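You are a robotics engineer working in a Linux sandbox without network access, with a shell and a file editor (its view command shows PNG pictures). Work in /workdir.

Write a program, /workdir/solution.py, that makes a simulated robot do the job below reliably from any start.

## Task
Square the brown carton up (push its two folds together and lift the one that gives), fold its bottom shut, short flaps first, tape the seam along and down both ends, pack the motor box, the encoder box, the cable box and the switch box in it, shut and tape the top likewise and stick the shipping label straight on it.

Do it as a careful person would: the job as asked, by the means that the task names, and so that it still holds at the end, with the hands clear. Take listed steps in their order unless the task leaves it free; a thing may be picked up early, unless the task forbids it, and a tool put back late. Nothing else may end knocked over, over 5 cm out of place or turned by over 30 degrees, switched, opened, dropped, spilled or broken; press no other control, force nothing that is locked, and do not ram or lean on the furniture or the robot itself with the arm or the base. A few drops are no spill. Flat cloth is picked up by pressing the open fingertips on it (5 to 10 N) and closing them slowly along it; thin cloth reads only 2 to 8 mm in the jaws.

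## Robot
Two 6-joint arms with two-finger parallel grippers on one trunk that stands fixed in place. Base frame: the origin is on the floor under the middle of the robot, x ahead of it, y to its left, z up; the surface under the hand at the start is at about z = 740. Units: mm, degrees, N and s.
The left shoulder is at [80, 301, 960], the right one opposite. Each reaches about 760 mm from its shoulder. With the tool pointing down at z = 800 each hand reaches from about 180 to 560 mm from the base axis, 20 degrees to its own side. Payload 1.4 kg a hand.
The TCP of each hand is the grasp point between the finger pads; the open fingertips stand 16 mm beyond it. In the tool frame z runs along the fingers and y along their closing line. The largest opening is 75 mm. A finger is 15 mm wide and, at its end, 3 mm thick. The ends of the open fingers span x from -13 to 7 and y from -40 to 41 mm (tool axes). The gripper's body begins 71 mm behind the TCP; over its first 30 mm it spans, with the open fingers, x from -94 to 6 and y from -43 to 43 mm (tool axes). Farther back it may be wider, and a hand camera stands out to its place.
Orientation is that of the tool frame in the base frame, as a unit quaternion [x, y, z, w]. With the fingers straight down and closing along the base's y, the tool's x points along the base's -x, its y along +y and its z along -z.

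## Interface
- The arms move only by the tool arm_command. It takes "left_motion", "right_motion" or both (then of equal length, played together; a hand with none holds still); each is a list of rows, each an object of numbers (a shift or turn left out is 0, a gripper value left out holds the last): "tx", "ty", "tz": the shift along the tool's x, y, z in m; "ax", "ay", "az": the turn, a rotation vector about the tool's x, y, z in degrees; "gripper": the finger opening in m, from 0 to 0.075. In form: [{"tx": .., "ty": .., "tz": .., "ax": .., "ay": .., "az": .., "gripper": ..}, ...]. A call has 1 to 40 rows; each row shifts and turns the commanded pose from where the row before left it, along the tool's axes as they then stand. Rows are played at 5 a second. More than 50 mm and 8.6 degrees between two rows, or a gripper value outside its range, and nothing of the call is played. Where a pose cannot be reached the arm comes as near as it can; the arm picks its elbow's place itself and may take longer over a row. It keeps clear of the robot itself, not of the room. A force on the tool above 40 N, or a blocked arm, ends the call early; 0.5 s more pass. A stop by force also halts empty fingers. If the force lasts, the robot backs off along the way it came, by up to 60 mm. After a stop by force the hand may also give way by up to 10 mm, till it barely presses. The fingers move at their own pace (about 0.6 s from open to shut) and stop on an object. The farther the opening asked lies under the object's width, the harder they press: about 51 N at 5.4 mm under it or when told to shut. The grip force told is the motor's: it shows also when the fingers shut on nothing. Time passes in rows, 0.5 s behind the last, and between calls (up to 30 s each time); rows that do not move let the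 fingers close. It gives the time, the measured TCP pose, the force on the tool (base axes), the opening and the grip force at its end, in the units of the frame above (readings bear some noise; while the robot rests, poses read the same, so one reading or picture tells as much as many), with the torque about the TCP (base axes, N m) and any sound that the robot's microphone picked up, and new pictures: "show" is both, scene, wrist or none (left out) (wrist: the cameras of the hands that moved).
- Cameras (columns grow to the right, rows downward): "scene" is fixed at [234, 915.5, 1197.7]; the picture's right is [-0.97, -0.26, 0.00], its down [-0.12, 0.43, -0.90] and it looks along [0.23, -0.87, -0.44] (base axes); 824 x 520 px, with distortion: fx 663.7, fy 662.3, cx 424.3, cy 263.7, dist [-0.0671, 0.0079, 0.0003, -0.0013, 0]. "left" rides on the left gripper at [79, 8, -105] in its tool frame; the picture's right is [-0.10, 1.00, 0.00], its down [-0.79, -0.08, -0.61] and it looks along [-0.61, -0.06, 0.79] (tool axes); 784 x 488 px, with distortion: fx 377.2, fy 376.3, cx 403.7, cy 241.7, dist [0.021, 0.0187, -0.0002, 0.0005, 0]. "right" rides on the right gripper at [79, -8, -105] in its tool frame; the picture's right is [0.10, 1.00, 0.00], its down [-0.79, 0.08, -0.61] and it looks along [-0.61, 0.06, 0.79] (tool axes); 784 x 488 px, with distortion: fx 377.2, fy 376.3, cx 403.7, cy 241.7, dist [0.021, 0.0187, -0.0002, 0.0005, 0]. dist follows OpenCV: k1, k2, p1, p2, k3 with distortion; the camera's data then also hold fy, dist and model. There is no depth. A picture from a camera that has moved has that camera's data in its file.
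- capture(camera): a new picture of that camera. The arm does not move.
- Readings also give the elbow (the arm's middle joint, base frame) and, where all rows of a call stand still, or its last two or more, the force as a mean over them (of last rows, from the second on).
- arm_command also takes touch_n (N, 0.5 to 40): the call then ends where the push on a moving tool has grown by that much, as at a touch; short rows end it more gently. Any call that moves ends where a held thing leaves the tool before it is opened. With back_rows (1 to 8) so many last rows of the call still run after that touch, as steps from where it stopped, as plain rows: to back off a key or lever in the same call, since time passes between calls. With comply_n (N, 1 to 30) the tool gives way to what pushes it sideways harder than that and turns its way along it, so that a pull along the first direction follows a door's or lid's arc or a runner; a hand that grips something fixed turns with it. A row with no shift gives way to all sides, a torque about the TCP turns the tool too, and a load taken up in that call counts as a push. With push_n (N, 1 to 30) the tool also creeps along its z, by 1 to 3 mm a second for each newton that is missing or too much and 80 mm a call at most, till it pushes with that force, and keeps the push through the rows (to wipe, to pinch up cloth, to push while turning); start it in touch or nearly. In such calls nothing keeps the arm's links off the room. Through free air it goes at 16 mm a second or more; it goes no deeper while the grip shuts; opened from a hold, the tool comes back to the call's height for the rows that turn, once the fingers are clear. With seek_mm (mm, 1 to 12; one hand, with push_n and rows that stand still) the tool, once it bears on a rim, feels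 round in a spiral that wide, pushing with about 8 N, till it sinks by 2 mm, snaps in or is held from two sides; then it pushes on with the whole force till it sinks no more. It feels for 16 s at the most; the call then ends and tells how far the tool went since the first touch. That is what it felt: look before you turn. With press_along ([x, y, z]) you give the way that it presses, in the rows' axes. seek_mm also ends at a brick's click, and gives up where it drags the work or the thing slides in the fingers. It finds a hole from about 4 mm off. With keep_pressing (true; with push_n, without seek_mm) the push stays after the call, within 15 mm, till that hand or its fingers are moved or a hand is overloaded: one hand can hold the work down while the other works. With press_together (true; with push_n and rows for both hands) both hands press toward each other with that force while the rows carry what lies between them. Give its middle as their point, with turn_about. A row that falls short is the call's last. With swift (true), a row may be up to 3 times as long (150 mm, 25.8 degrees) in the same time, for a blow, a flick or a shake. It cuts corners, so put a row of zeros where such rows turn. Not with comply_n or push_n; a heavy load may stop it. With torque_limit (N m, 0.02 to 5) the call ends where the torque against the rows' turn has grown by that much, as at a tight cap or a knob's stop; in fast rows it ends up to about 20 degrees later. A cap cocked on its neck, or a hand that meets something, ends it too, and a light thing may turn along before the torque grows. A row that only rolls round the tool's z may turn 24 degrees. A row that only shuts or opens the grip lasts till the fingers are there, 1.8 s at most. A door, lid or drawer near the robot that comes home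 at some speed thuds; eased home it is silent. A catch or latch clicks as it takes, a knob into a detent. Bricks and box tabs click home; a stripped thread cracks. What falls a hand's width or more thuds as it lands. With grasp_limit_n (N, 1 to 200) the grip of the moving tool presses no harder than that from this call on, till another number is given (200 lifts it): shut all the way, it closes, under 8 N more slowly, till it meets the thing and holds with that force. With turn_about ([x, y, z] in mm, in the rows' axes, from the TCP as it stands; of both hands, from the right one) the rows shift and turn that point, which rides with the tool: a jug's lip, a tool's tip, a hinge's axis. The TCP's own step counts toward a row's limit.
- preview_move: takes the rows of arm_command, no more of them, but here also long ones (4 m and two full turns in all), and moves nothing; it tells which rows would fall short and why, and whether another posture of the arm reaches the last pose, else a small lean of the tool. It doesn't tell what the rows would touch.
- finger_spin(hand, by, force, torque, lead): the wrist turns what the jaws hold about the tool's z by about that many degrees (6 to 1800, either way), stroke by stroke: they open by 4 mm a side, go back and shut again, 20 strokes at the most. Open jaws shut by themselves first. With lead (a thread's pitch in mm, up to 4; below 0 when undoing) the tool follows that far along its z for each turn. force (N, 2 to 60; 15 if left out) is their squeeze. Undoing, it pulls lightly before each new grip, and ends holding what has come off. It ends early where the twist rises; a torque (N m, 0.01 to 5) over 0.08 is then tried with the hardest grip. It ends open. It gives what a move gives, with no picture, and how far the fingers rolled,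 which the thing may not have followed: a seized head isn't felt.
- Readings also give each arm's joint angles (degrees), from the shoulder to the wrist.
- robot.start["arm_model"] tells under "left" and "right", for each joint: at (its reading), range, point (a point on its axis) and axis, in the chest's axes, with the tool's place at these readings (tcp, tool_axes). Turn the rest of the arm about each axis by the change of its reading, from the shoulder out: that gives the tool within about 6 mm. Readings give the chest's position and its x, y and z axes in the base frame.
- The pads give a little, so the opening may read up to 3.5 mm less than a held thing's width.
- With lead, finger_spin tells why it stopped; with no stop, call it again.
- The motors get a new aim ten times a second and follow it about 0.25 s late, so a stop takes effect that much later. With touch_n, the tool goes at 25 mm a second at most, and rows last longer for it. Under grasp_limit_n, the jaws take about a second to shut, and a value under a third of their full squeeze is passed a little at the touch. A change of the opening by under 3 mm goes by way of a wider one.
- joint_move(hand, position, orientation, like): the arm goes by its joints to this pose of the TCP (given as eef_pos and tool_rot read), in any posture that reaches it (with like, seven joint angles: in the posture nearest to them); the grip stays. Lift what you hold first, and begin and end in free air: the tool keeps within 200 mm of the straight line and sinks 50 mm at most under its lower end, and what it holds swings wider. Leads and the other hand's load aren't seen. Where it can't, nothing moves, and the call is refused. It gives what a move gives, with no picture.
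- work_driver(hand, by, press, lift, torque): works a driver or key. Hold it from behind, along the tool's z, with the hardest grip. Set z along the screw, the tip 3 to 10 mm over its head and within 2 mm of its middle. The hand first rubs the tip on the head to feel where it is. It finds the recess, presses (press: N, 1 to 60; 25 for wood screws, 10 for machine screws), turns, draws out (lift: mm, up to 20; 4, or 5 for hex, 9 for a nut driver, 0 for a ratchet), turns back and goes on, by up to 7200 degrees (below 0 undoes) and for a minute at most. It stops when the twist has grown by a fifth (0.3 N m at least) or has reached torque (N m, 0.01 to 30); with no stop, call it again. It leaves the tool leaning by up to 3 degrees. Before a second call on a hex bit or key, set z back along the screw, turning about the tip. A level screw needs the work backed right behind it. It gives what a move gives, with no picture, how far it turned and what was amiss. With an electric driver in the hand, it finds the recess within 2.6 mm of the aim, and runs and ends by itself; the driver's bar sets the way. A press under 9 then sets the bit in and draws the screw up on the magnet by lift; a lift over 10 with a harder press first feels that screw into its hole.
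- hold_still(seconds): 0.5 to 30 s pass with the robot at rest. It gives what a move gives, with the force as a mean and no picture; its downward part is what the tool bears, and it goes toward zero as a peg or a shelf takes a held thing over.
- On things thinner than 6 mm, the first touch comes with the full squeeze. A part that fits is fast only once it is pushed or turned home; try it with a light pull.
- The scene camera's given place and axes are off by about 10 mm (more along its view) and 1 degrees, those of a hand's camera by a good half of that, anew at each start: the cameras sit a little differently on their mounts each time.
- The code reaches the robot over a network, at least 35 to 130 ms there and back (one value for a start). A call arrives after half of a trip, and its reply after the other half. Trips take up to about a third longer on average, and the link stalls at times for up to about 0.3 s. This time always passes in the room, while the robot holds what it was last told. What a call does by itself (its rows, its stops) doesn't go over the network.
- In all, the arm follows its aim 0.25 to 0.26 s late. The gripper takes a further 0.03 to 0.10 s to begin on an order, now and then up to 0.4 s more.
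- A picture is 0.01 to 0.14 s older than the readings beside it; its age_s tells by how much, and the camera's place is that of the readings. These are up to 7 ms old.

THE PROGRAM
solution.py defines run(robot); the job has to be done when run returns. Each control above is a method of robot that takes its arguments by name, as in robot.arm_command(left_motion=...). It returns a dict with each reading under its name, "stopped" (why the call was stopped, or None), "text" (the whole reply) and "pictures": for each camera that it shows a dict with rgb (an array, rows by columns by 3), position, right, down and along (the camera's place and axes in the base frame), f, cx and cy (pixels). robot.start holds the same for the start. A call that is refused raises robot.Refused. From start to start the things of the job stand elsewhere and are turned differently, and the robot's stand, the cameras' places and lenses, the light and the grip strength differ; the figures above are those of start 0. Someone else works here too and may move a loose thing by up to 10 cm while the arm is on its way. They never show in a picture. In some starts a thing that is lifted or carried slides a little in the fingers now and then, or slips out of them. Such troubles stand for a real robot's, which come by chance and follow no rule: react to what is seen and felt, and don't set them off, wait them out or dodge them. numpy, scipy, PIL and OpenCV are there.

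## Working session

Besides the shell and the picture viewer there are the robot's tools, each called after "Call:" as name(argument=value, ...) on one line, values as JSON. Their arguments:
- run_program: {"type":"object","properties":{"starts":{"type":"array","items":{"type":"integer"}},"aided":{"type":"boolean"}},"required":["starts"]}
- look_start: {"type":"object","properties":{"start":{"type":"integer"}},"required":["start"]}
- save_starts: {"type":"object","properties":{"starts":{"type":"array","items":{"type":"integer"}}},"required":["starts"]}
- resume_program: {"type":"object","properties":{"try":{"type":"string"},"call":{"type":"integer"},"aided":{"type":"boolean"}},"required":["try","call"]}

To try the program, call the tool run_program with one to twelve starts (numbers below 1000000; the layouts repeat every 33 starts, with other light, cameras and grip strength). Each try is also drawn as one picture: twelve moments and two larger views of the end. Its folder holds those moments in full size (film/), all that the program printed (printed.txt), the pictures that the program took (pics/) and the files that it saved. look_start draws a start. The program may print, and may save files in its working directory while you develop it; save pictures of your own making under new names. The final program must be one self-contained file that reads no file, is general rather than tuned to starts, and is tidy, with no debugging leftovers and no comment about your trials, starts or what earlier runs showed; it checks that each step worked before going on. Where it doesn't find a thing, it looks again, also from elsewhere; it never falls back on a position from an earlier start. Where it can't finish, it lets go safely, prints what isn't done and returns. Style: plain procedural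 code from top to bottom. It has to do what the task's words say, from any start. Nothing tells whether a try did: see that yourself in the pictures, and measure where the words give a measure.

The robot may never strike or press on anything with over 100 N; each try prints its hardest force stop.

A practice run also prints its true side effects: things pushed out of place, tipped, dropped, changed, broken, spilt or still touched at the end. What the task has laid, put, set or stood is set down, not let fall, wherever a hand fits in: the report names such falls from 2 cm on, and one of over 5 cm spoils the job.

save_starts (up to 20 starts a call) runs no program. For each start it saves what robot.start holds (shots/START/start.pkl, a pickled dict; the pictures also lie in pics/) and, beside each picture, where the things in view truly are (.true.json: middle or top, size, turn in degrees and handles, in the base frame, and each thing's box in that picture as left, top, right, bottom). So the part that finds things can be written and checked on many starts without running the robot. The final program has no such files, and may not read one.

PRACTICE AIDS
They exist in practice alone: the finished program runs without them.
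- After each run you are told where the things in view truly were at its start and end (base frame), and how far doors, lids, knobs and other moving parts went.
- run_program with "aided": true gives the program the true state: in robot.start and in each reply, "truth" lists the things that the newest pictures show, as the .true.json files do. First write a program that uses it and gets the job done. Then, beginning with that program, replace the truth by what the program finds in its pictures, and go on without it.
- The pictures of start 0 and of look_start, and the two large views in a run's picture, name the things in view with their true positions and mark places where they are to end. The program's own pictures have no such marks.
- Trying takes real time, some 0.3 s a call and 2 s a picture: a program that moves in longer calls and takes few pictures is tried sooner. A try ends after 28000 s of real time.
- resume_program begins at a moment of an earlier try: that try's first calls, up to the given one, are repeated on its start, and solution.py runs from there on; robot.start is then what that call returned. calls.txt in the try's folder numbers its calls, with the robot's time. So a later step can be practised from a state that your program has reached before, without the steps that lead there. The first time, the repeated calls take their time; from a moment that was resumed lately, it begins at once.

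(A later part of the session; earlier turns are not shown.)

```bash
cd /workdir && cat src/find.py src/boxes.py
```

```text
# ---------------------------------------------------------------- calibration and survey

FLAT_CARTON = [np.array([(u, v, z) for u, z in ((-206, 0), (-206, 7), (-35, 11), (35, 0), (204.5, 5), (203, 11))
                         for v in (-135.5, 135.5)])]
GUN_RED = [disc(133, 25.5, 36, (54,)), block((-60, 68), (-11, 11), (12, 46))]
LABEL_ON_FEEDER = [block((-38, 38), (-57, 57), (75,))]
BOARD_LEAN = np.radians(27)
BOARD_DRAWINGS = [np.array([(a, b * np.sin(BOARD_LEAN), b * np.cos(BOARD_LEAN)) for a, b in outline]) for outline in (
    ((54, 13), (54, 79), (147, 79), (147, 13)), ((-149, 36), (-149, 64), (-117, 86), (-55, 64), (-55, 36), (-87, 14)))]
BOX_SIZE = {"motor box": (100, 55, 40), "encoder box": (75, 50, 35), "cable box": (85, 52, 28), "switch box": (70, 45, 30)}
# Joint angles of the right arm, mirrored for the left one, that show the table from many sides.
SURVEY = [(-15, -8, 91, 78, 5, -14), (12, 20, 62, 70, 0, 0), (56, -25, 105, 75, -13, -103), (-13, 17, 102, 74, 48, -102),
          (59, -39, 158, 21, -26, -101), (-2, -40, 150, 42, 31, -95), (27, 39, 70, 76, 14, -71), (-27, 1, 127, 69, 44, -30),
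          (21, -6, 120, 55, 19, -5), (16, 30, 88, 64, 34, 59), (13, -37, 155, 23, 33, 99), (70, -40, 142, 46, -28, 102),
          (-42, 3, 98, 69, 28, -69)]
MIRROR = {"left": vec(-1, 1, 1, 1, -1, -1), "right": np.ones(6)}
ERROR_SPREADS = np.r_[0.6, 0.8, 0.8, 2.5, 2.5, 2.5, 2.5, 2.5, 2.5, 0.3, 7, 7, 7, 0.6, 0.6, 0.6]
FINGER_ENDS = np.array([(6.8, -40.2, 16), (6.8, 40.2, 16)])


def finger_ends(views):
    """The pixels at which one hand's views show the ends of its open fingers."""
    dark = (np.mean([view["masks"]["dark"] for view in views], axis=0) > 0.6).astype(np.uint8)
    patches, ends = cv2.connectedComponents(cv2.morphologyEx(dark, cv2.MORPH_OPEN, np.ones((3, 3), np.uint8)))[1], []
    for x, y in project(views[0], state["mount"][views[0]["side"]], FINGER_ENDS).astype(int):
        near = patches[y - 70:y + 70, x - 75:x + 75]
        rows, columns = np.nonzero(near == 1 + np.bincount(near[-1], minlength=2)[1:].argmax())
        ends.append((x - 75 + columns[rows < rows[0] + 4].mean(), y - 70 + rows[0]))
    return np.array(ends)


def calibrate(views):
    """Fit both arms' errors to the outline of the flat carton in all views; returns its place, or None."""
    homes = {side: joints_for(side, vec(280, 300 * SIGN[side], 750), DOWN) for side in SIDES}
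    own = {side: [view for view in views if view["side"] == side] for side in SIDES}
    ends = {side: finger_ends(own[side]) for side in SIDES}

    def errors_in(x):
        """The arms read true where they touch the table in front of their shoulders."""
        errors = {"left": x[3:19].copy(), "right": x[19:].copy()}
        for side, q in homes.items():
            errors[side][SEAT] -= pose_for(side, q + unread(q, errors[side]))[0] - pose_for(side, q)[0]
        return errors

    def unpack(x):
        errors = errors_in(x)
        return [(camera_pose(view, errors[view["side"]]), x[:3]) for view in views]

    def finger_misses(x):
        return np.concatenate([project(own[side][0], mount_of(side, errors), FINGER_ENDS) - ends[side]
                               for side, errors in zip(SIDES, (x[3:19], x[19:]))]).ravel()

    place = search(views[::3], FLAT_CARTON, "card", around((400, 0), -90, 160, 80, (-30, 0, 30)), (32, 16, 8))[0]
    x, _, fitting = adjust([(view, FLAT_CARTON, "card") for view in views], np.r_[place, np.zeros(32)],
                           np.r_[50, 50, 20, ERROR_SPREADS, ERROR_SPREADS], unpack, (44, 40, 30, 20, 12, 8, 5), finger_misses)
    dev_fit("calibration", x, finger_misses(x), fitting, len(views))
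    if fitting < 0.7:
        return None
    state["errors"] = errors_in(x)
    for side in SIDES:
        resync(side)
    for view in views:
        view["free"] = unhidden(view)
    return x[:3]


def lying_carton(angle):
    """The carton as a tube on its side, its short walls raised to an angle."""
    lean, height = 85 * np.cos(np.radians(angle)), 8 + 170 * np.sin(np.radians(angle))
    return [np.r_[block((-124 - lean, 124 - lean), (-135.5, 135.5), (0,)), block((lean - 124, lean + 124), (-135.5, 135.5), (height,))]]


def standing_carton(top, open_flaps):
    height = top - TABLE
    flaps = [block((-120, 120), (v - 2, v + 2), (height, height + 82)) for v in (-87, 87)]
    return [block((-124, 124), (-89, 89), (0, height + 79 * (open_flaps == 4)))] + flaps * (open_flaps == 2)


INVERTED_TOP, UPRIGHT_TOP = 930.0, 848.0
OPENINGS = {"flat": 0, "barely open": 9, "a little open": 20, "half open": 40, "nearly square": 60, "a tube": 84}
STAGES = {**{stage: lying_carton(angle) if angle else FLAT_CARTON for stage, angle in OPENINGS.items()},
          "lying on its side": [block((-124, 124), (-136, 54), (0, 178))],
          "lying the other way": [block((-124, 124), (-54, 136), (0, 178))],
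          **{f"{how} at the {end}": standing_carton(top, open_flaps) for end, top in (("bottom", INVERTED_TOP), ("top", UPRIGHT_TOP))
             for how, open_flaps in (("open", 4), ("half shut", 2), ("shut", 0))}}
BOTTOM_FACES = {"shut at the bottom": Z, "lying on its side": Y, "open at the top": -Z, "lying the other way": -Y}


def box_shape(size):
    return [block((-size[0] / 2, size[0] / 2), (-size[1] / 2, size[1] / 2), (0, size[2]))]


def box_in(views, name):
    """A box's place; it is noted whether it lies on its base or on its side."""
    length, width, height = BOX_SIZE[name]
    starts = starts_at([spot for spot in spots_of(views, BOX_COLOUR[name], height / 2) if spot[1] > -200], (0, 45, 90, 135))
    fitting, place = best_fit(views, box_shape(BOX_SIZE[name]), BOX_COLOUR[name], starts)
    state["size"][name] = BOX_SIZE[name]
    if fitting < 0.7:
        on_side, other_place = best_fit(views, box_shape((length, height, width)), BOX_COLOUR[name], starts)
        if on_side > fitting + 0.2:
            fitting, place, state["size"][name] = on_side, other_place, (length, height, width)
    return place if fitting > 0.62 and place[0] > 180 else None


def gun_in(views):
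    spots = [spot for spot in spots_of(views, "gun red", 54, 1000, 7000) if spot[1] < -100]
    return locate(views, GUN_RED, "gun red", starts_at(spots, range(-30, 91, 30), (133, 25.5)), 0.45)


def label_in(views):
    return locate(views, LABEL_ON_FEEDER, "white", starts_at(spots_of(views, "white", 75, 1000, 12000), (-120, -90, -60)))


def board_in(views):
    spots = [spot for spot in spots_of(views, "card", 41, 1500, 9000) if spot[0] > 450]
    return locate(views, BOARD_DRAWINGS, "card", starts_at(spots, (-105, -90, -75), (100, 21)), 0.45, 8)


def ball_in(views):
    spots = starts_at(spots_of(views, "yellow", 37, 1000, 6000), (0,))
    ball = [np.concatenate([disc(0, 0, 33 * np.cos(a), (37 + 33 * np.sin(a),)) for a in np.radians((-30, 0, 30, 60, 89))])]
    return locate(views, ball, "yellow", spots, 0.3, 8)


GRID = block(range(160, 900, 10), range(-700, 700, 10), (TABLE,))


def on_table_top(view, points, image, scale=1):
    """What an image of a view shows at points of the table top, and which of them it faces unhidden."""
    camera = camera_pose(view)
    pixels, rays_out = project(view, camera, points).astype(np.float32)[None], points - camera[0]
    facing = (rays_out @ camera[1][:, 2] > 40) & (np.linalg.norm(rays_out, axis=1) < 2 * (camera[0][2] - TABLE))
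    free = cv2.remap(view["free"].astype(np.uint8), pixels / COARSE, None, cv2.INTER_NEAREST)[0]
    return cv2.remap(image.astype(np.float32), pixels / scale, None, cv2.INTER_LINEAR)[0], facing & (free > 0)


def bare_table(views):
    """For each point of the grid, whether most views that face it show the bare table top there."""
    return sum(np.multiply(*on_table_top(view, GRID, layer(view, "grey")[1], COARSE)) for view in views) > 0


def right_edge(views):
    """How far the table reaches to the right: the line beyond the tape gun across which all views change in brightness."""
    handle, yaw = state["gun"]
    ys = np.arange(min(handle[1] + 133 * np.sin(np.radians(yaw)), state["label"][0][1]) - 50, -720, -3)
    steps, counts = 0, 0
    for view in views:
        spots = block(handle[0] + np.arange(0, 500, 10), ys, (TABLE,))
        light, seen = (a.reshape(-1, len(ys)) for a in on_table_top(view, spots, view["light"]))
        seen = seen[:, 3:] & seen[:, :-3]
        steps, counts = steps + (np.minimum(abs(light[:, 3:] - light[:, :-3]), 0.2) * seen).sum(0), counts + seen.sum(0)
    steps = steps / (counts + 40)
    dev_edge(ys, steps)
    return ys[np.nonzero(steps > 0.85 * steps.max())[0][-1]]


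def is_table(spot):
    return state["table"][np.linalg.norm(GRID - spot, axis=1) < 50].mean() > 0.85


def note_box(name, middle, yaw):
    length, width, height = state["size"][name]
    state["room"][name] = (middle, yaw, length / 2, width / 2, TABLE + height)


def note_gun(handle, yaw):
    state["gun"], frame = (handle, yaw), turn(Z, yaw)
    if not state["gun_touched"]:
        state["gun_at_first"] = state["gun"]
    state["room"].update(roll=(handle + frame @ vec(133, 25, 0), yaw, 50, 50, TABLE + 58),
                         handle=(handle + frame @ vec(10, 0, 0), yaw, 72, 12, TABLE + 47),
                         roller=(handle + frame @ vec(210, -18, 0), yaw, 38, 28, TABLE + 55))


def note_label(middle, yaw):
    yaw = wrap(yaw + 90, 180) - 90
    state["label"], state["room"]["feeder"] = (middle, yaw), (middle + 14 * heading(yaw + 90), yaw, 60, 72, TABLE + 75)


def note_carton(stage, middle, yaw, seen=False):
    length, width, height = abs(np.concatenate(STAGES[stage])).max(0)
    state["room"]["carton"] = (middle, yaw, length, width, TABLE + height)
    state.update(stage=stage, carton=(middle, yaw), seen=seen)


def carton_views(sides=SIDES, azimuth=66, distance=455):
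    middle, *_, top = state["room"]["carton"]
    target = middle + (top - TABLE) / 2 * Z
    elevation = np.interp(target[2], (750, 800, 870), (52, 44, 35))
    return look_from(**{side: view_pose(side, target, distance, -azimuth * SIGN[side], elevation, 25 * SIGN[side]) for side in sides})


def find_carton(*stages, sides=SIDES):
    """Look for the carton near where it was, and note which of these stages it shows; returns the views."""
    views = []
    for azimuth, distance in ((66, 455), (36, 505), (81, 505)):
        views += carton_views(sides, azimuth, distance)
        fits_found = []
        for stage in stages:
            fits_found.append((*best_fit(views, STAGES[stage], "card", around(*state["carton"], turns=(-20, 0, 20)), 5), stage))
            if fits_found[-1][0] > 0.75:
                break
        fitting, place, stage = max(fits_found, key=lambda fit: fit[0])
        if fitting > 0.45:
            note_carton(stage, *on_table(place), seen=True)
            dev_carton(views)
            return views
    raise Failed("the carton is not " + " or ".join(stages))


def carton(*other_stages):
    """The carton's place; it is looked for unless it has been seen since it was last touched."""
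    if not state["seen"]:
        find_carton(*dict.fromkeys((state["stage"], *other_stages)))
    return state["carton"]


def find_rolled_carton():
    """Look at the carton whose bottom is taped; its outline is alike every way up, but the tape's ends on the short walls tell."""
    views = find_carton(*dict.fromkeys((state["stage"], *BOTTOM_FACES)))
    (middle, yaw), centre = state["carton"], STAGES[state["stage"]][0].mean(0)

    def warmth(view, way):
        patch = centre - SIGN[view["side"]] * 124 * X + [a * way + b * cross(X, way) for a in range(54, 79, 4) for b in range(-12, 13, 4)]
        pixels = project(view, camera_pose(view), placed(patch, (*middle[:2], yaw))).astype(np.float32)[None]
        return np.median(cv2.remap(view["warmth"].astype(np.float32), pixels, None, cv2.INTER_NEAREST, borderMode=cv2.BORDER_REPLICATE))

    warmths = {stage: np.mean([warmth(view, way) for view in views[:2]]) for stage, way in BOTTOM_FACES.items()}
    stage = max(warmths, key=warmths.get)
    dev_note('taped end', stage, *warmths.values())
    if warmths[stage] > warmths[state["stage"]] + 0.25:
        find_carton(stage)


def flaps_stand(views, end, how, folded):
    """Whether the views show the flaps that stand up at one stage and are folded at the next."""
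    middle, yaw = state["carton"]
    share = max(coverage([view], STAGES[f"{how} at the {end}"], (*middle[:2], yaw), "card", STAGES[f"{folded} at the {end}"])
                for view in views)
    dev_note('flaps', how, share)
    return share > 0.65


def find_box(name, near):
    targets = [near, vec(350, 330, TABLE), vec(600, 400, TABLE), vec(600, 120, TABLE), vec(260, 100, TABLE)]
    note_box(name, *on_table(find(name, "left", targets, 330, lambda views: box_in(views, name))))


def find_gun(near):
    note_gun(*on_table(find("tape gun", "right", [near], 380, gun_in)))


def find_label(near):
    note_label(*on_table(find("label", "right", [near + 75 * Z], 260, label_in)))


def survey():
    """Look round with both hands, calibrate the arms and note where everything is."""
    state["room"] = {"things": (vec(500, 0, 0), 0, 600, 900, 830), "board": (vec(900, 0, 0), 0, 345, 320, 1010)}
    views, flat = [], None
    for tilt in (0, 8):
        for q in SURVEY:
            views += look_from(**{side: pose_for(side, (q - tilt * np.eye(6)[3]) * MIRROR[side]) for side in SIDES})
        flat = calibrate(views)
        if flat is not None:
            break
    require(flat is not None, "the flat carton is nowhere to be seen")
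    note_carton("flat", *on_table(flat))
    for name in BOX_SIZE:
        place = box_in(views, name)
        if place is None:
            find_box(name, vec(450, 300, TABLE))
        else:
            note_box(name, *on_table(place))
    for place, note, look_again, near in ((gun_in(views), note_gun, find_gun, vec(430, -350, TABLE)),
                                          (label_in(views), note_label, find_label, vec(650, -350, TABLE))):
        if place is None:
            look_again(near)
        else:
            note(*on_table(place))
    board, ball = board_in(views), ball_in(views)
    foot, yaw = on_table(find("instruction board", "right", [vec(700, 0, 800)], 450, board_in) if board is None else board)
    del state["room"]["things"], state["room"]["board"]
    for step in range(6):
        front = 44 * step * np.tan(BOARD_LEAN)
        state["room"]["board", step] = (foot + (193 + front) / 2 * heading(yaw + 90), yaw,
                                        210, (193 - front) / 2, TABLE + 44 * (step + 1))
    if ball is not None:
        state["room"].update(dish=(on_table(ball)[0], 0, 60, 60, TABLE + 22), ball=(on_table(ball)[0], 0, 33, 33, TABLE + 70))
    state["table_edge"] = right_edge(views)
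    state["table"] = bare_table(views) | (gaps_to(state["room"].values(), GRID[:, None], 0).min(1) < 25)


# ---------------------------------------------------------------- boxes
# A grasp is the tilt of the fingers and how far the box's middle lies beyond the TCP.
# The boxes go into two stacks at the right end, which leaves the left short flap room to be bent far in.

PACKING_GRASPS = [(28, -10), (20, 14)]
OTHER_GRASPS = [(tilt, 0) for tilt in (0, 15, 28, -14, -7, -26)] + [(tilt, 16) for tilt in (28, 38, 46)]
STACK_ALONG, STACK_ACROSS = 46, {"motor box": -34, "encoder box": 35, "cable box": -34, "switch box": 35}
FLOOR, HIGHEST_STACK = TABLE + 6, 88
HANDY, ASIDE = vec(400, 330, TABLE), vec(530, 430, TABLE)


def box_pose(name, middle, azimuth, grasp, lift=0.0):
    tilt, beyond = grasp
    return middle - beyond * heading(azimuth) + (max(23, state["size"][name][2] - 14) + lift) * Z, leaning(azimuth, tilt)


def box_balls(name, middle, yaw):
    length, width, height = state["size"][name]
    return np.array([middle + a * (length / 2 - 14) * heading(yaw) + b * (width / 2 - 14) * heading(yaw + 90) + height / 2 * Z
                     for a in (-1, 0, 1) for b in (-1, 1)])


def box_gap(name, middle, yaw):
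    """How far a box at this place would be from the other things."""
    return room_gaps(box_balls(name, middle, yaw)[None], 17, (name, "table")).min()


def in_the_way(name, middle, yaw, spare=0):
    return gaps_to(state["needed"], box_balls(name, middle, yaw)[None], 17).min() < spare


def tried_before(name, middle, how):
    return any(tried == (name, how) and np.linalg.norm(place - middle) < 10 for tried, place in state["tried"])


def can_grasp(name, middle, azimuth, grasp):
    poses = [box_pose(name, middle, azimuth, grasp, lift) for lift in (0, 50)]
    return not tried_before(name, middle, grasp) and fits("left", poses, state["size"][name][1] + 16, (name,))


def best_grasp(name, middle, yaw, grasps):
    """The first of the grasps that fits, with the way along the box in which the fingers lean; or None."""
    for grasp in grasps:
        ways = [azimuth for azimuth in (yaw, yaw + 180) if can_grasp(name, middle, azimuth, grasp)]
        if ways:
            return max(ways, key=lambda azimuth: margin("left", *box_pose(name, middle, azimuth, grasp))), grasp
    return None


def come_over(name, width, pose_at):
    """Look at a box and bring the hand over it; returns its place and how far it is turned, or None if it has been moved."""
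    middle, yaw = state["room"][name][:2]
    for looked_twice in (False, True):
        find_box(name, middle)
        now, turned = state["room"][name][0], wrap(state["room"][name][1] - yaw, 180)
        if np.linalg.norm(now - middle) > 12 or abs(turned) > 10:
            return None
        swing(left=pose_at(now, turned), grips={"left": width})
        covered = coverage([snapshot("left")], box_shape(state["size"][name]), (*now[:2], yaw + turned), BOX_COLOUR[name])
        dev_note('hover', covered)
        if looked_twice or covered > 0.7:
            return now, turned


def pick_box(name, azimuth, grasp):
    """Take a box up; False if it has been moved, so that the grasp has to be chosen anew."""
    width = state["size"][name][1]
    state["tried"].append(((name, grasp), state["room"][name][0]))
    seen = come_over(name, min(75, width + 24), lambda middle, turned: box_pose(name, middle, azimuth + turned, grasp, 50))
    if seen is None:
        return False
    middle, azimuth = seen[0], azimuth + seen[1]
    move(speed=90, left=box_pose(name, middle, azimuth, grasp))
    require(abs(measured("left")[0][2] - aim("left")[0][2]) < 13, f"the fingers came down on the {name}")
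    grip(left=width - 8)
    dev('grasped')
    require(abs(opening("left") - width + 0.8) < 4, f"the fingers missed the {name}")
    p, R = aim("left")
    state["carried"]["left"] = [(*R.T @ (ball - p), 18) for ball in box_balls(name, middle, azimuth)]
    state["box"] = name, middle, azimuth, grasp
    del state["room"][name]
    move(speed=120, left=box_pose(name, middle, azimuth, grasp, 50))
    return True


def holds_box():
    return state["box"] is not None and opening("left") > state["size"][state["box"][0]][1] - 5


def let_go_of_box(name):
    require(holds_box(), f"the {name} slipped out of the fingers")
    state["carried"]["left"], state["box"] = [], None
    grip(left=state["size"][name][1] + 11)


def set_box_down(name, middle, azimuth, grasp):
    swing(left=box_pose(name, middle, azimuth, grasp, 50))
    move(speed=90, left=box_pose(name, middle, azimuth, grasp, -2))
    let_go_of_box(name)
    note_box(name, middle, azimuth)
    move(speed=120, left=box_pose(name, middle, azimuth, grasp, 50))


def drag_poses(name, middle, goal, roll, lift=0.0):
    """The fingertips on a box on its way to a goal; they bear on its rear half, as far as they reach, lest it tip."""
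    rear = np.clip(698 - np.linalg.norm((middle - SHOULDER["left"])[:2]), -10, 11)
    return [fingertips_on("left", place - rear * unit(goal - middle) + (state["size"][name][2] + lift) * Z, roll)
            for place in np.linspace(middle, goal, 9)]


def drag_box(name, goal, roll):
    state["tried"].append(((name, roll), state["room"][name][0]))
    seen = come_over(name, 0, lambda middle, _: drag_poses(name, middle, goal, roll, 35)[0])
    if seen is None:
        return
    way = drag_poses(name, seen[0], goal, roll)
    move(speed=60, left=[shifted(way[0], -6 * Z), pressing("left", way[0], -7 * Z)])
    move(speed=80, left=[pressing("left", pose, 3.5 * unit(goal - seen[0]) - 7 * Z) for pose in way])
    dev('dragged')
    move(speed=120, left=[way[-1], shifted(way[-1], 35 * Z)])
    note_box(name, goal, state["room"][name][1])
    find_box(name, goal)


def parking_place(name, grasp, near):
    """A free place out of the way where a box can be set down with this grasp and a bent arm, and later be taken up for packing."""
    spots = [vec(x, y, TABLE) for x in range(225, 620, 25) for y in range(200, 560, 25)]
    spots = [spot for spot in spots if is_table(spot) and np.linalg.norm(spot - state["room"][name][0]) > 40]
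    for spot in sorted(spots, key=lambda spot: np.linalg.norm(spot - near)):
        for way in (0, -30, 30, -60, 60, -90, 90):
            if (box_gap(name, spot, way) > 26 and not in_the_way(name, spot, way, 6) and can_grasp(name, spot, way, grasp)
                    and joints_for("left", *box_pose(name, spot, way, grasp, 50))[2] > 45
                    and best_grasp(name, spot, way, PACKING_GRASPS)):
                return spot, way
    return None


def dragging_goal(name):
    """Where a box can be dragged to in a straight line, nearer to the left hand, and with which roll of the hand; or None."""
    middle, yaw = state["room"][name][:2]
    goals = [middle + length * heading(way) for way in range(0, 360, 15) for length in range(40, 241, 25)]
    goals = [goal for goal in goals if np.linalg.norm(goal - HANDY) < np.linalg.norm(middle - HANDY) - 25]
    least = min(box_gap(name, middle, yaw) - 1, 10)
    for goal in sorted(goals, key=lambda goal: np.linalg.norm(goal - HANDY) + 0.5 * np.linalg.norm(goal - middle)):
        if (box_gap(name, goal, yaw) > 20 and is_table(goal)
                and all(box_gap(name, place, yaw) > least for place in np.linspace(middle, goal, 9))):
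            for roll in (0, 60, -60, 90, -90, 108, -108):
                if (not tried_before(name, middle, roll) and margin("left", *drag_poses(name, middle, goal, roll, 35)[0]) > 8
                        and fits("left", drag_poses(name, middle, goal, roll), 0, (name,), 5)):
                    return goal, roll
    return None


def shift_box(name, near):
    """Carry a box to a parking place, or else drag it on; False if neither is possible."""
    for grasp in OTHER_GRASPS:
        taking = best_grasp(name, *state["room"][name][:2], [grasp])
        parking = taking and parking_place(name, grasp, near)
        if parking:
            if pick_box(name, *taking):
                set_box_down(name, *parking, grasp)
            return True
    dragging = dragging_goal(name)
    if dragging:
        drag_box(name, *dragging)
    return bool(dragging)


def move_a_box(names):
    """Bring one of these boxes to a handy place, or else put another one aside that may be in their way."""
    def distance(name):
        return np.linalg.norm(state["room"][name][0] - HANDY)

    others = [name for name in BOX_SIZE if name in state["room"] and name not in names]
    others.sort(key=lambda name: np.linalg.norm(state["room"][name][0] - state["room"][names[0]][0]))
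    for name in sorted(names, key=distance) + others:
        if shift_box(name, HANDY if name in names else ASIDE):
            return
    raise Failed(f"the {names[0]} is out of reach")


def feel_down(pose_at, height):
    """Lower the held box in steps till it stops following; returns the height above the carton's floor at which it rests."""
    lags = []
    for height in range(height, -25, -7):
        move(speed=60, left=pose_at(height))
        lags.append(measured("left")[0][2] - aim("left")[0][2])
        if lags[-1] > min(lags) + 9 or lags[-1] > 16:
            break
    move(left=pose_at(height + lags[-1] - 2))
    return height + lags[-1]


def lower_into_carton(name, grasp):
    """Lower the held box onto its stack, or else the lower one; the hand passes the flaps' edges in the middle of the opening."""
    (middle, yaw), (u, v) = state["carton"], axes_of(state["carton"][1])

    def in_opening(height, tilt, aside=0.0):
        return middle + (4.5 + 1.68 * tilt) * u + aside * v + (height - TABLE) * Z, leaning(yaw, tilt)

    def lower_onto(across):
        def slot(height):
            return box_pose(name, middle + STACK_ALONG * u + across * v, yaw, grasp, FLOOR + height - TABLE - 2)

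        height = sum(state["size"][other][2] for other in state["packed"] if STACK_ACROSS[other] == across)
        way = [way_in[1], in_opening(865, grasp[0], 0.6 * across), slot(85 if state["jumbled"] else height + 30)]
        move(speed=110, left=way)
        if not state["jumbled"]:
            move(speed=60, left=slot(height))
        if state["jumbled"] or measured("left")[0][2] > aim("left")[0][2] + 15:
            state["jumbled"], height = True, feel_down(slot, 85)
        dev('in')
        return height, way

    way_in = [shifted(in_opening(985, grasp[0] + 6), -16 * u), in_opening(910, grasp[0])]
    swing(left=way_in[0])
    own, way_down = lower_onto(STACK_ACROSS[name])
    if own + state["size"][name][2] > HIGHEST_STACK:
        other, way_down = lower_onto(-STACK_ACROSS[name])
        if other > own - 8:
            _, way_down = lower_onto(STACK_ACROSS[name])
    let_go_of_box(name)
    state["packed"].append(name)
    move(speed=140, left=way_down[::-1] + way_in[:1])


def lies_in_carton(name):
    """Look into the open carton for a box."""
    (middle, yaw), (u, v) = state["carton"], axes_of(state["carton"][1])
    for azimuth in (-60, 0):
        views = look_from(left=view_pose("left", middle + 30 * Z, 380, azimuth, 78))
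        spots = [vec(*spot, TABLE) - middle for spot in spots_of(views, BOX_COLOUR[name], 35, 900)]
        if any(abs(spot @ u) < LONG / 2 - 10 and abs(spot @ v) < WIDE / 2 - 10 for spot in spots):
            return True
    return False


def find_lost_boxes():
    """Look for boxes that have slipped out of the fingers; one that fell into the carton stays there."""
    for name in BOX_SIZE:
        if name not in state["room"] and name not in state["packed"]:
            if state["stage"] == "open at the top" and lies_in_carton(name):
                state["packed"].append(name)
                state["jumbled"] = True
            else:
                find_box(name, state["lost_at"])
```

```bash
cd /workdir && cat src/motion.py
```

```text
"""Square a flat carton up, shut and tape its bottom, pack four boxes, shut and tape its top and stick the label on.

Lengths are in mm, angles in degrees and forces in N, in the robot's base frame. A pose is a position and a rotation matrix.
"""
from contextlib import suppress

import cv2
import numpy as np
from scipy.spatial.transform import Rotation

# ---------------------------------------------------------------- geometry

X, Y, Z = np.eye(3)
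DOWN = np.diag([-1.0, 1.0, -1.0])
TABLE = 740.0
SIDES = ("left", "right")
SIGN = {"left": 1.0, "right": -1.0}
OTHER = {"left": "right", "right": "left"}


class Failed(Exception):
    """A step of the job did not work."""


class OutOfReach(Failed):
    """The robot cut a move short to keep clear of itself."""


def require(condition, trouble):
    if not condition:
        raise Failed(trouble)


def vec(*values):
    return np.array(values, float)


def unit(v):
    return v / np.linalg.norm(v)


def from_rotvec(degrees):
    return cv2.Rodrigues(np.radians(degrees))[0]


def turn(axis, degrees):
    return from_rotvec(axis * degrees)


def rotvec(R):
    return np.degrees(Rotation.from_matrix(R).as_rotvec())


def cross(a, b):
    return vec(a[1] * b[2] - a[2] * b[1], a[2] * b[0] - a[0] * b[2], a[0] * b[1] - a[1] * b[0])


def heading(degrees):
    return vec(np.cos(np.radians(degrees)), np.sin(np.radians(degrees)), 0)


def bearing(v):
    return np.degrees(np.arctan2(v[1], v[0]))


def wrap(degrees, period=360.0):
    return (degrees + period / 2) % period - period / 2


def tool(along, camera_side):
    """Tool orientation with the fingers along one direction and the camera toward another."""
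    z = unit(np.asarray(along, float))
    x = unit(camera_side - z * np.dot(camera_side, z))
    return np.column_stack([x, cross(z, x), z])


def leaning(azimuth, tilt, roll=0):
    """Tool orientation with the fingers tilted from straight down toward an azimuth, the camera under them."""
    return turn(Z, azimuth) @ turn(Y, -tilt) @ DOWN @ turn(Z, roll)


def shifted(pose, shift):
    return pose[0] + shift, pose[1]


def at(point, R, local=(0, 0, 13)):
    """The tool pose that puts a point given in the tool frame on a point of the room."""
    return np.asarray(point, float) - R @ np.asarray(local, float), R


# ---------------------------------------------------------------- arm model

SHOULDER = {"left": vec(60, 300, 960), "right": vec(60, -300, 960)}
UPPER_ARM, FOREARM, FOREARM_BEND, WRIST_LINK, HAND, TCP_OFFSET = 264.0, 252.2, 13.75, 74.0, 166.3, 44.0
FINGERTIP = vec(0, 0, 13)
JOINT_LOW = vec(-148, -88, 16, -88, -88, -118)
JOINT_HIGH = vec(148, 118, 175, 88, 88, 118)
JOINT_STIFFNESS = vec(80, 80, 80, 10, 10, 10)  # N m per radian
JOINT_SAG = vec(0, 0.11, 0.05, 0.55, 0.55, 0)  # degrees per N m that the motors do not read
# An arm's errors: the zeros of its joints, the place of its shoulder, its sag, and its camera's place and turn.
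ZEROS, SEAT, SAG, CAMERA_PLACE, CAMERA_TURN = slice(0, 6), slice(6, 9), 9, slice(10, 13), slice(13, 16)

state = {}


def shoulder_of(side):
    return SHOULDER[side] + state["errors"][side][SEAT]


def unread(q, errors):
    """How much farther the joints have turned than their motors read."""
    upper, fore, slope, yaw = np.radians((q[1], q[1] + q[2] - FOREARM_BEND, q[1] + q[2] + q[3], q[4]))
    wrist = (0.8 + 0.63 * np.cos(yaw)) * np.sin(slope)
    elbow = wrist + 4.45 * np.sin(fore)
    weight = vec(0, elbow + 7.25 * np.sin(upper), elbow, wrist, 0.63 * np.cos(slope) * np.sin(yaw), 0)
    return errors[ZEROS] + (1 + errors[SAG]) * JOINT_SAG * weight


def joints_for(side, p, R):
    """Azimuth, shoulder, elbow, pitch, yaw and roll for a tool pose; the elbow goes under its limit out of reach."""
    w = p - HAND * R[:, 2] - TCP_OFFSET * R[:, 0] - shoulder_of(side)
    azimuth = bearing(w)
    out, across, z = heading(azimuth), heading(azimuth + 90), R[:, 2]
    slope = (np.arctan2(z @ out, z[2]) + np.pi / 4) % (2 * np.pi) - np.pi / 4
    x0 = cross(across, np.sin(slope) * out + np.cos(slope) * Z)
    roll = np.arctan2(R[:, 0] @ cross(z, x0), R[:, 0] @ x0)
    a = w @ out - 20 - WRIST_LINK * np.sin(slope)
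    b = w[2] - WRIST_LINK * np.cos(slope)
    c = (a * a + b * b - UPPER_ARM ** 2 - FOREARM ** 2) / (2 * UPPER_ARM * FOREARM)
    bend = np.arccos(np.clip(c, -1, 1))
    shoulder = np.degrees(np.arctan2(a, b) - np.arctan2(FOREARM * np.sin(bend), UPPER_ARM + FOREARM * np.cos(bend)))
    elbow = np.degrees(bend) + FOREARM_BEND
    return vec(azimuth, shoulder, elbow - 100 * max(c - 1, 0), np.degrees(slope) - shoulder - elbow,
               np.degrees(np.arcsin(np.clip(z @ across, -1, 1))), np.degrees(roll))


def pose_for(side, q):
    def link(angle):
        return np.sin(np.radians(angle)) * heading(q[0]) + np.cos(np.radians(angle)) * Z

    slope = q[1] + q[2] + q[3]
    w = (shoulder_of(side) + 20 * heading(q[0]) + UPPER_ARM * link(q[1])
         + FOREARM * link(q[1] + q[2] - FOREARM_BEND) + WRIST_LINK * link(slope))
    R = turn(Z, q[0]) @ turn(Y, slope) @ turn(X, -q[4]) @ turn(Z, q[5])
    return w + HAND * R[:, 2] + TCP_OFFSET * R[:, 0], R


def margin(side, p, R):
    """Degrees that the tightest joint has left at a tool pose; negative out of reach."""
    q = joints_for(side, p, R) - state["errors"][side][ZEROS]
    return min((q - JOINT_LOW).min(), (JOINT_HIGH - q).min())


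def give(side, q, push, local):
    """How far the joints give, in degrees, when a point of the tool pushes with a force."""
    places = [p + R @ local for p, R in (pose_for(side, q + step) for step in np.r_[np.zeros((1, 6)), 0.01 * np.eye(6)])]
    torques = (np.array(places[1:]) - places[0]) @ push / 1000 / np.radians(0.01)
    return np.degrees(torques / JOINT_STIFFNESS)


def pressing(side, pose, push, local=FINGERTIP):
    """The pose to ask of the soft arm so that it stands at this pose while a point of the tool pushes with a force."""
    check_reach(side, [pose])
    q = joints_for(side, *pose)
    return pose_for(side, q + give(side, q, push, local))


# ---------------------------------------------------------------- motion

def read_pose(side):
    r = state["reading"]
    return np.array(r[side + "_eef_pos"], float), Rotation.from_quat(r[side + "_tool_rot"]).as_matrix()


def read_joints(side):
    a, s = state["reading"][side + "_joint angles"], SIGN[side]
    return vec(-s * a[0], a[1], a[3], a[4], s * (a[5] - 90), -s * a[6])


def measured(side):
    """Where the tool truly is: the motors' readings, corrected by the calibration."""
    q = read_joints(side)
    return pose_for(side, q + unread(q, state["errors"][side]))


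def resync(side):
    state["aim"][side], state["sent"][side] = measured(side), read_pose(side)


def opening(side):
    return state["reading"][side + "_gripper_width"]


def aim(side):
    return state["aim"][side]


def camera_axes(shot):
    return np.column_stack([shot["right"], shot["down"], shot["along"]])


def begin(robot):
    state.update(robot=robot, reading=robot.start, aim={}, sent={}, room={}, mount={}, load=dict.fromkeys(SIDES),
                 errors={side: np.zeros(16) for side in SIDES}, carried={side: [] for side in SIDES},
                 greys={side: [] for side in SIDES}, heard="", size={}, box=None, packed=[], tried=[], jumbled=False, jammed=False,
                 gun_held=False, gun_touched=False, taped=None)
    for side in SIDES:
        resync(side)
        (p, R), shot = pose_for(side, read_joints(side)), robot.start["pictures"][side]
        state["mount"][side] = R.T @ (shot["position"] - p), R.T @ camera_axes(shot)


def between(a, b, t):
    return a[0] + t * (b[0] - a[0]), a[1] @ from_rotvec(t * rotvec(a[1].T @ b[1]))


def check_reach(side, poses):
    for p, R in poses:
        require(margin(side, p, R) > -6, f"the {side} hand cannot reach {np.round(p)}")


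def command_for(side, pose):
    """What to ask of the motors for a true tool pose, given the load in the hand and the calibration."""
    q, errors = joints_for(side, *pose), state["errors"][side]
    if state["load"][side]:
        q = q + give(side, q, *state["load"][side])
    return shifted(pose_for(side, np.clip(q - unread(q, errors), JOINT_LOW, JOINT_HIGH)), -errors[SEAT])


def step_between(a, b):
    return np.r_[a[1].T @ (b[0] - a[0]) / 1000, rotvec(a[1].T @ b[1])]


def order(control, **arguments):
    """Work a control of the robot; returns why it fell short, or None."""
    try:
        reply = state["reading"] = control(**arguments)
    except state["robot"].Refused as why:
        return Failed(f"a move was refused: {why}")
    state["heard"] += reply.get("heard") or ""
    if reply["stopped"]:
        return Failed(f"a move was stopped: {reply['stopped']}")
    return OutOfReach("an arm could not go where it was sent") if "out of reach" in reply["text"] else None


def play(paths, grips=None, grip_at=0.0, **options):
    """Play one pose per row for each hand in paths."""
    for side, path in paths.items():
        check_reach(side, path)
    rows = {side: [] for side in paths}
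    for poses in zip(*paths.values()):
        legs = {side: (state["sent"][side], command_for(side, pose)) for side, pose in zip(paths, poses)}
        steps = [step_between(*leg) for leg in legs.values()]
        parts = 1 + int(max(max(np.linalg.norm(s[:3]) / 0.0495, np.linalg.norm(s[3:]) / 8.5) for s in steps))
        for (side, (a, b)), pose in zip(legs.items(), poses):
            for k in range(parts):
                step = step_between(between(a, b, k / parts), between(a, b, (k + 1) / parts))
                rows[side].append(dict(zip(("tx", "ty", "tz", "ax", "ay", "az"), map(float, step))))
            state["aim"][side], state["sent"][side] = pose, b
    for side, width in (grips or {}).items():
        rows[side][int(grip_at * len(rows[side]))]["gripper"] = float(np.clip(width, 0, 75)) / 1000
    for first in range(0, len(rows[side]), 40):
        motions = {side + "_motion": rows[side][first:first + 40] for side in rows}
        trouble = order(state["robot"].arm_command, **motions, **options)
        if trouble:
            for side in paths if isinstance(trouble, OutOfReach) else SIDES:
                resync(side)
            raise trouble


def move(speed=200, spin=39, grips=None, **arguments):
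    """Move hands in straight lines through their waypoints, in step; speed in mm/s, spin in degrees/s."""
    ways = {side: arguments.pop(side) for side in SIDES if side in arguments}
    ways = {side: [aim(side)] + (way if isinstance(way, list) else [way]) for side, way in ways.items()}
    paths = {side: [] for side in ways}
    for k in range(1, max(map(len, ways.values()))):
        legs = {side: (way[min(k - 1, len(way) - 1)], way[min(k, len(way) - 1)]) for side, way in ways.items()}
        seconds = max(max(np.linalg.norm(b[0] - a[0]) / speed, np.linalg.norm(rotvec(a[1].T @ b[1])) / spin)
                      for a, b in legs.values())
        count = max(1, int(np.ceil(seconds * 5)))
        for side, (a, b) in legs.items():
            paths[side] += [between(a, b, (i + 1) / count) for i in range(count)]
    play(paths, grips, **arguments)


def grip(rows=1, **widths):
    options = {key: widths.pop(key) for key in list(widths) if key not in SIDES}
    play({side: [aim(side)] * rows for side in widths}, widths, **options)


def both(poses):
    """Waypoints for move, from a list of poses by hand."""
    return {side: [pose[side] for pose in poses] for side in poses[0]}


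def wait(seconds):
    order(state["robot"].hold_still, seconds=seconds)


def tip(side, local=FINGERTIP):
    p, R = measured(side)
    return p + R @ local


def picture(camera):
    return state["robot"].capture(camera=camera)["pictures"][camera]


# ---------------------------------------------------------------- free paths
# Arms, hands and what they carry are sets of balls (x, y, z, radius); the things in the room are upright blocks.

FINGER_BALLS = [(-4, 0, 6, 10), (-3, 3, -12, 11), (-26, 3, -14, 11), (-4, 6, -32, 13), (-26, 6, -32, 13), (-46, 6, -34, 12),
                (-6, 8, -54, 15), (-36, 8, -54, 15), (-64, 8, -55, 14)]
HAND_BALLS = ([(x, y, -86, 21) for x in (-10, -44, -78) for y in (-27, 0, 27)] + [(-44, 0, z, 33) for z in (-120, -150, -180)]
              + [(84, 0, -112, 28), (50, 0, -120, 11), (20, 0, -127, 11)])
REST = {"left": (vec(290, 330, 1040), leaning(-25, 25)), "right": (vec(290, -330, 1040), leaning(25, 25))}
FIXTURES = {"table": (vec(500, 0, 0), 0, 600, 900, TABLE), "platform": (vec(0, 0, 0), 0, 166, 430, 875),
            **{side + " shoulder": (SHOULDER[side], 0, 52, 52, 1000) for side in SIDES}}


def body(side, joints, widths):
    """The balls of one arm for each row of joint angles and finger openings."""
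    a = np.radians(joints)
    slope = a[:, 1] + a[:, 2] + a[:, 3]

    def link(angle):
        return np.column_stack([np.sin(angle) * np.cos(a[:, 0]), np.sin(angle) * np.sin(a[:, 0]), np.cos(angle)])

    shoulder = shoulder_of(side) + 20 * link(np.full(len(a), np.pi / 2))
    elbow = shoulder + UPPER_ARM * link(a[:, 1])
    bend = elbow + FOREARM * link(a[:, 1] + a[:, 2] - np.radians(FOREARM_BEND))
    wrist = bend + WRIST_LINK * link(slope)
    links = ([shoulder + t * (elbow - shoulder) for t in (0.5, 0.75, 1)]
             + [bend - back * link(a[:, 1] + a[:, 2]) for back in range(0, 246, 35)]
             + [(bend + wrist) / 2] + [wrist + out * link(slope - np.pi / 2) for out in (0, 25, 50, 72)])
    R = (Rotation.from_euler("ZYX", np.column_stack([a[:, 0], slope, -a[:, 4]])) * Rotation.from_rotvec(a[:, 5:] * Z)).as_matrix()
    hand = np.array([(x, s * y, z, r) for x, y, z, r in FINGER_BALLS for s in (1, -1)] + HAND_BALLS + state["carried"][side], float)
    spread = np.r_[np.tile((0.5, -0.5), len(FINGER_BALLS)), np.zeros(len(hand) - 2 * len(FINGER_BALLS))]
    local = hand[:, :3] + vec(TCP_OFFSET, 0, HAND) + np.outer(widths, spread)[..., None] * Y
    placed = wrist[:, None] + local @ R.transpose(0, 2, 1)
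    return np.concatenate([placed, np.stack(links, 1)], 1), np.r_[hand[:, 3], [38] * 12, [33] * 4]


def gaps_to(blocks, points, radii):
    """For each row of balls, how far it stays from each block (middle, yaw, half length, half width, top)."""
    gaps = []
    for middle, yaw, half_length, half_width, top in blocks:
        d = points - middle
        over = np.stack([abs(d @ heading(yaw)) - half_length, abs(d @ heading(yaw + 90)) - half_width, points[..., 2] - top])
        gaps.append((np.linalg.norm(np.maximum(over, 0), axis=0) + np.minimum(over.max(0), 0) - radii).min(1))
    return np.column_stack(gaps)


def room_gaps(points, radii, ignore=()):
    return gaps_to([block for name, block in {**FIXTURES, **state["room"]}.items() if name not in ignore], points, radii)


def fits(side, poses, width, ignore=(), gap=-2.0):
    """Whether a hand reaches all these poses without touching anything but the things named."""
    if any(margin(side, *pose) < 2 for pose in poses):
        return False
    joints = np.array([joints_for(side, *pose) for pose in poses])
    return room_gaps(*body(side, joints, np.full(len(poses), width)), ignore).min() > gap


def gaps_along(joints, widths, moving):
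    bodies = {side: body(side, joints[side], widths[side]) for side in SIDES}
    (a, ra), (b, rb) = bodies.values()
    squares = (a * a).sum(2)[:, :, None] + (b * b).sum(2)[:, None] - 2 * a @ b.transpose(0, 2, 1)
    between_arms = (np.sqrt(np.maximum(squares, 0)) - ra[:, None] - rb).min((1, 2))
    return np.column_stack([between_arms] + [room_gaps(*bodies[side]) for side in moving])


def free_path(ends, widths, moving, clearance=24.0):
    """Joint angles from start to goal for both arms, bent by a random search till they clear the room and each other."""
    t = np.linspace(0, 1, 41)
    waves = np.sin(np.pi * np.outer(t, (1, 2, 3)))

    def path(bends):
        joints = {side: a + np.outer(t, b - a) for side, (a, b) in ends.items()}
        for side, bend in zip(moving, bends):
            low, high = JOINT_LOW + state["errors"][side][ZEROS] + 1, JOINT_HIGH + state["errors"][side][ZEROS] - 1
            joints[side] = np.clip(joints[side] + waves @ bend, np.minimum(low, joints[side]), np.maximum(high, joints[side]))
        return joints

    bends = np.zeros((len(moving), 3, 6))
    gaps = gaps_along(path(bends), widths, moving)
    needed = np.minimum(clearance, np.minimum(gaps[0] - 2 + 60 * t[:, None], gaps[-1] - 2 + 60 * (1 - t[:, None])))

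    def judge(bends):
        joints = path(bends)
        lack = np.maximum(needed - gaps_along(joints, widths, moving), 0)
        return lack.sum() + 0.03 * sum(np.linalg.norm(np.diff(joints[side], axis=0), axis=1).sum() for side in moving), lack.max()

    (best, lack), random, spare = judge(bends), np.random.default_rng(0), 0
    for _ in range(2500):
        if lack < 1 and spare <= 0:
            break
        trial = bends * random.choice((1, 1, 0.9)) + (random.normal(size=bends.shape) * random.choice((2, 6, 18))
                                                      * (random.random(bends.shape) < 0.3) / vec(1, 2, 3)[:, None])
        spare = 80 if lack >= 1 else spare - 1
        cost, trial_lack = judge(trial)
        if cost < best:
            bends, best, lack = trial, cost, trial_lack
    require(lack < clearance - 4, "no free path for the arms")
    return path(bends)


def swing(grips=None, **goals):
    """Move hands to their goals on a path that keeps clear of everything."""
    for side, goal in goals.items():
        check_reach(side, [goal])
    starts = {side: joints_for(side, *(aim(side) if side in goals else measured(side))) for side in SIDES}
    ends = {side: (starts[side], joints_for(side, *goals[side]) if side in goals else starts[side]) for side in SIDES}
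    widths = {side: (opening(side), (grips or {}).get(side, opening(side))) for side in SIDES}
    widths = {side: np.repeat((a, max(a, b), b), (12, 25, 4)) for side, (a, b) in widths.items()}
    joints = free_path(ends, widths, list(goals))
    ways = {side: [aim(side)] + [pose_for(side, q) for q in joints[side][1:-1]] + [goals[side]] for side in goals}
    rows = [0]
    for k in range(1, 40):
        steps = [step_between(way[rows[-1]], way[k + 1]) for way in ways.values()]
        turned = max(abs(joints[side][k + 1] - joints[side][rows[-1]]).max() for side in ways)
        if turned > 11 or any(np.linalg.norm(s[:3]) > 0.046 or np.linalg.norm(s[3:]) > 8 for s in steps):
            rows.append(k)
    play({side: [way[k] for k in rows[1:] + [40]] for side, way in ways.items()}, grips, grip_at=0.35)


def rest(*sides):
    swing(**{side: REST[side] for side in sides or SIDES})


def settle(side):
    """The pose that the motors aim at drifts, and after a stop it is known only roughly; name it to them anew."""
    p, R = state["sent"][side]
    order(state["robot"].joint_move, hand=side, position=p.tolist(), orientation=Rotation.from_matrix(R).as_quat().tolist(),
          like=state["reading"][side + "_joint angles"])


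def get_clear():
    """Draw both hands back and up from whatever they may touch."""
    state["aim"] = {side: measured(side) for side in SIDES}
    for back, up in ((25, 10), (25, 45), (0, 60)):
        poses = {side: (p - back * (not state["carried"][side]) * R[:, 2] + up * Z, R) for side, (p, R) in state["aim"].items()}
        poses = {side: pose if pose[0][2] < 1080 and margin(side, *pose) > 0 else aim(side) for side, pose in poses.items()}
        with suppress(Failed):
            move(speed=120, **poses)
    for side in SIDES:
        with suppress(Failed):
            if side == "left" or not state["gun_held"]:
                rest(side)
            settle(side)
```

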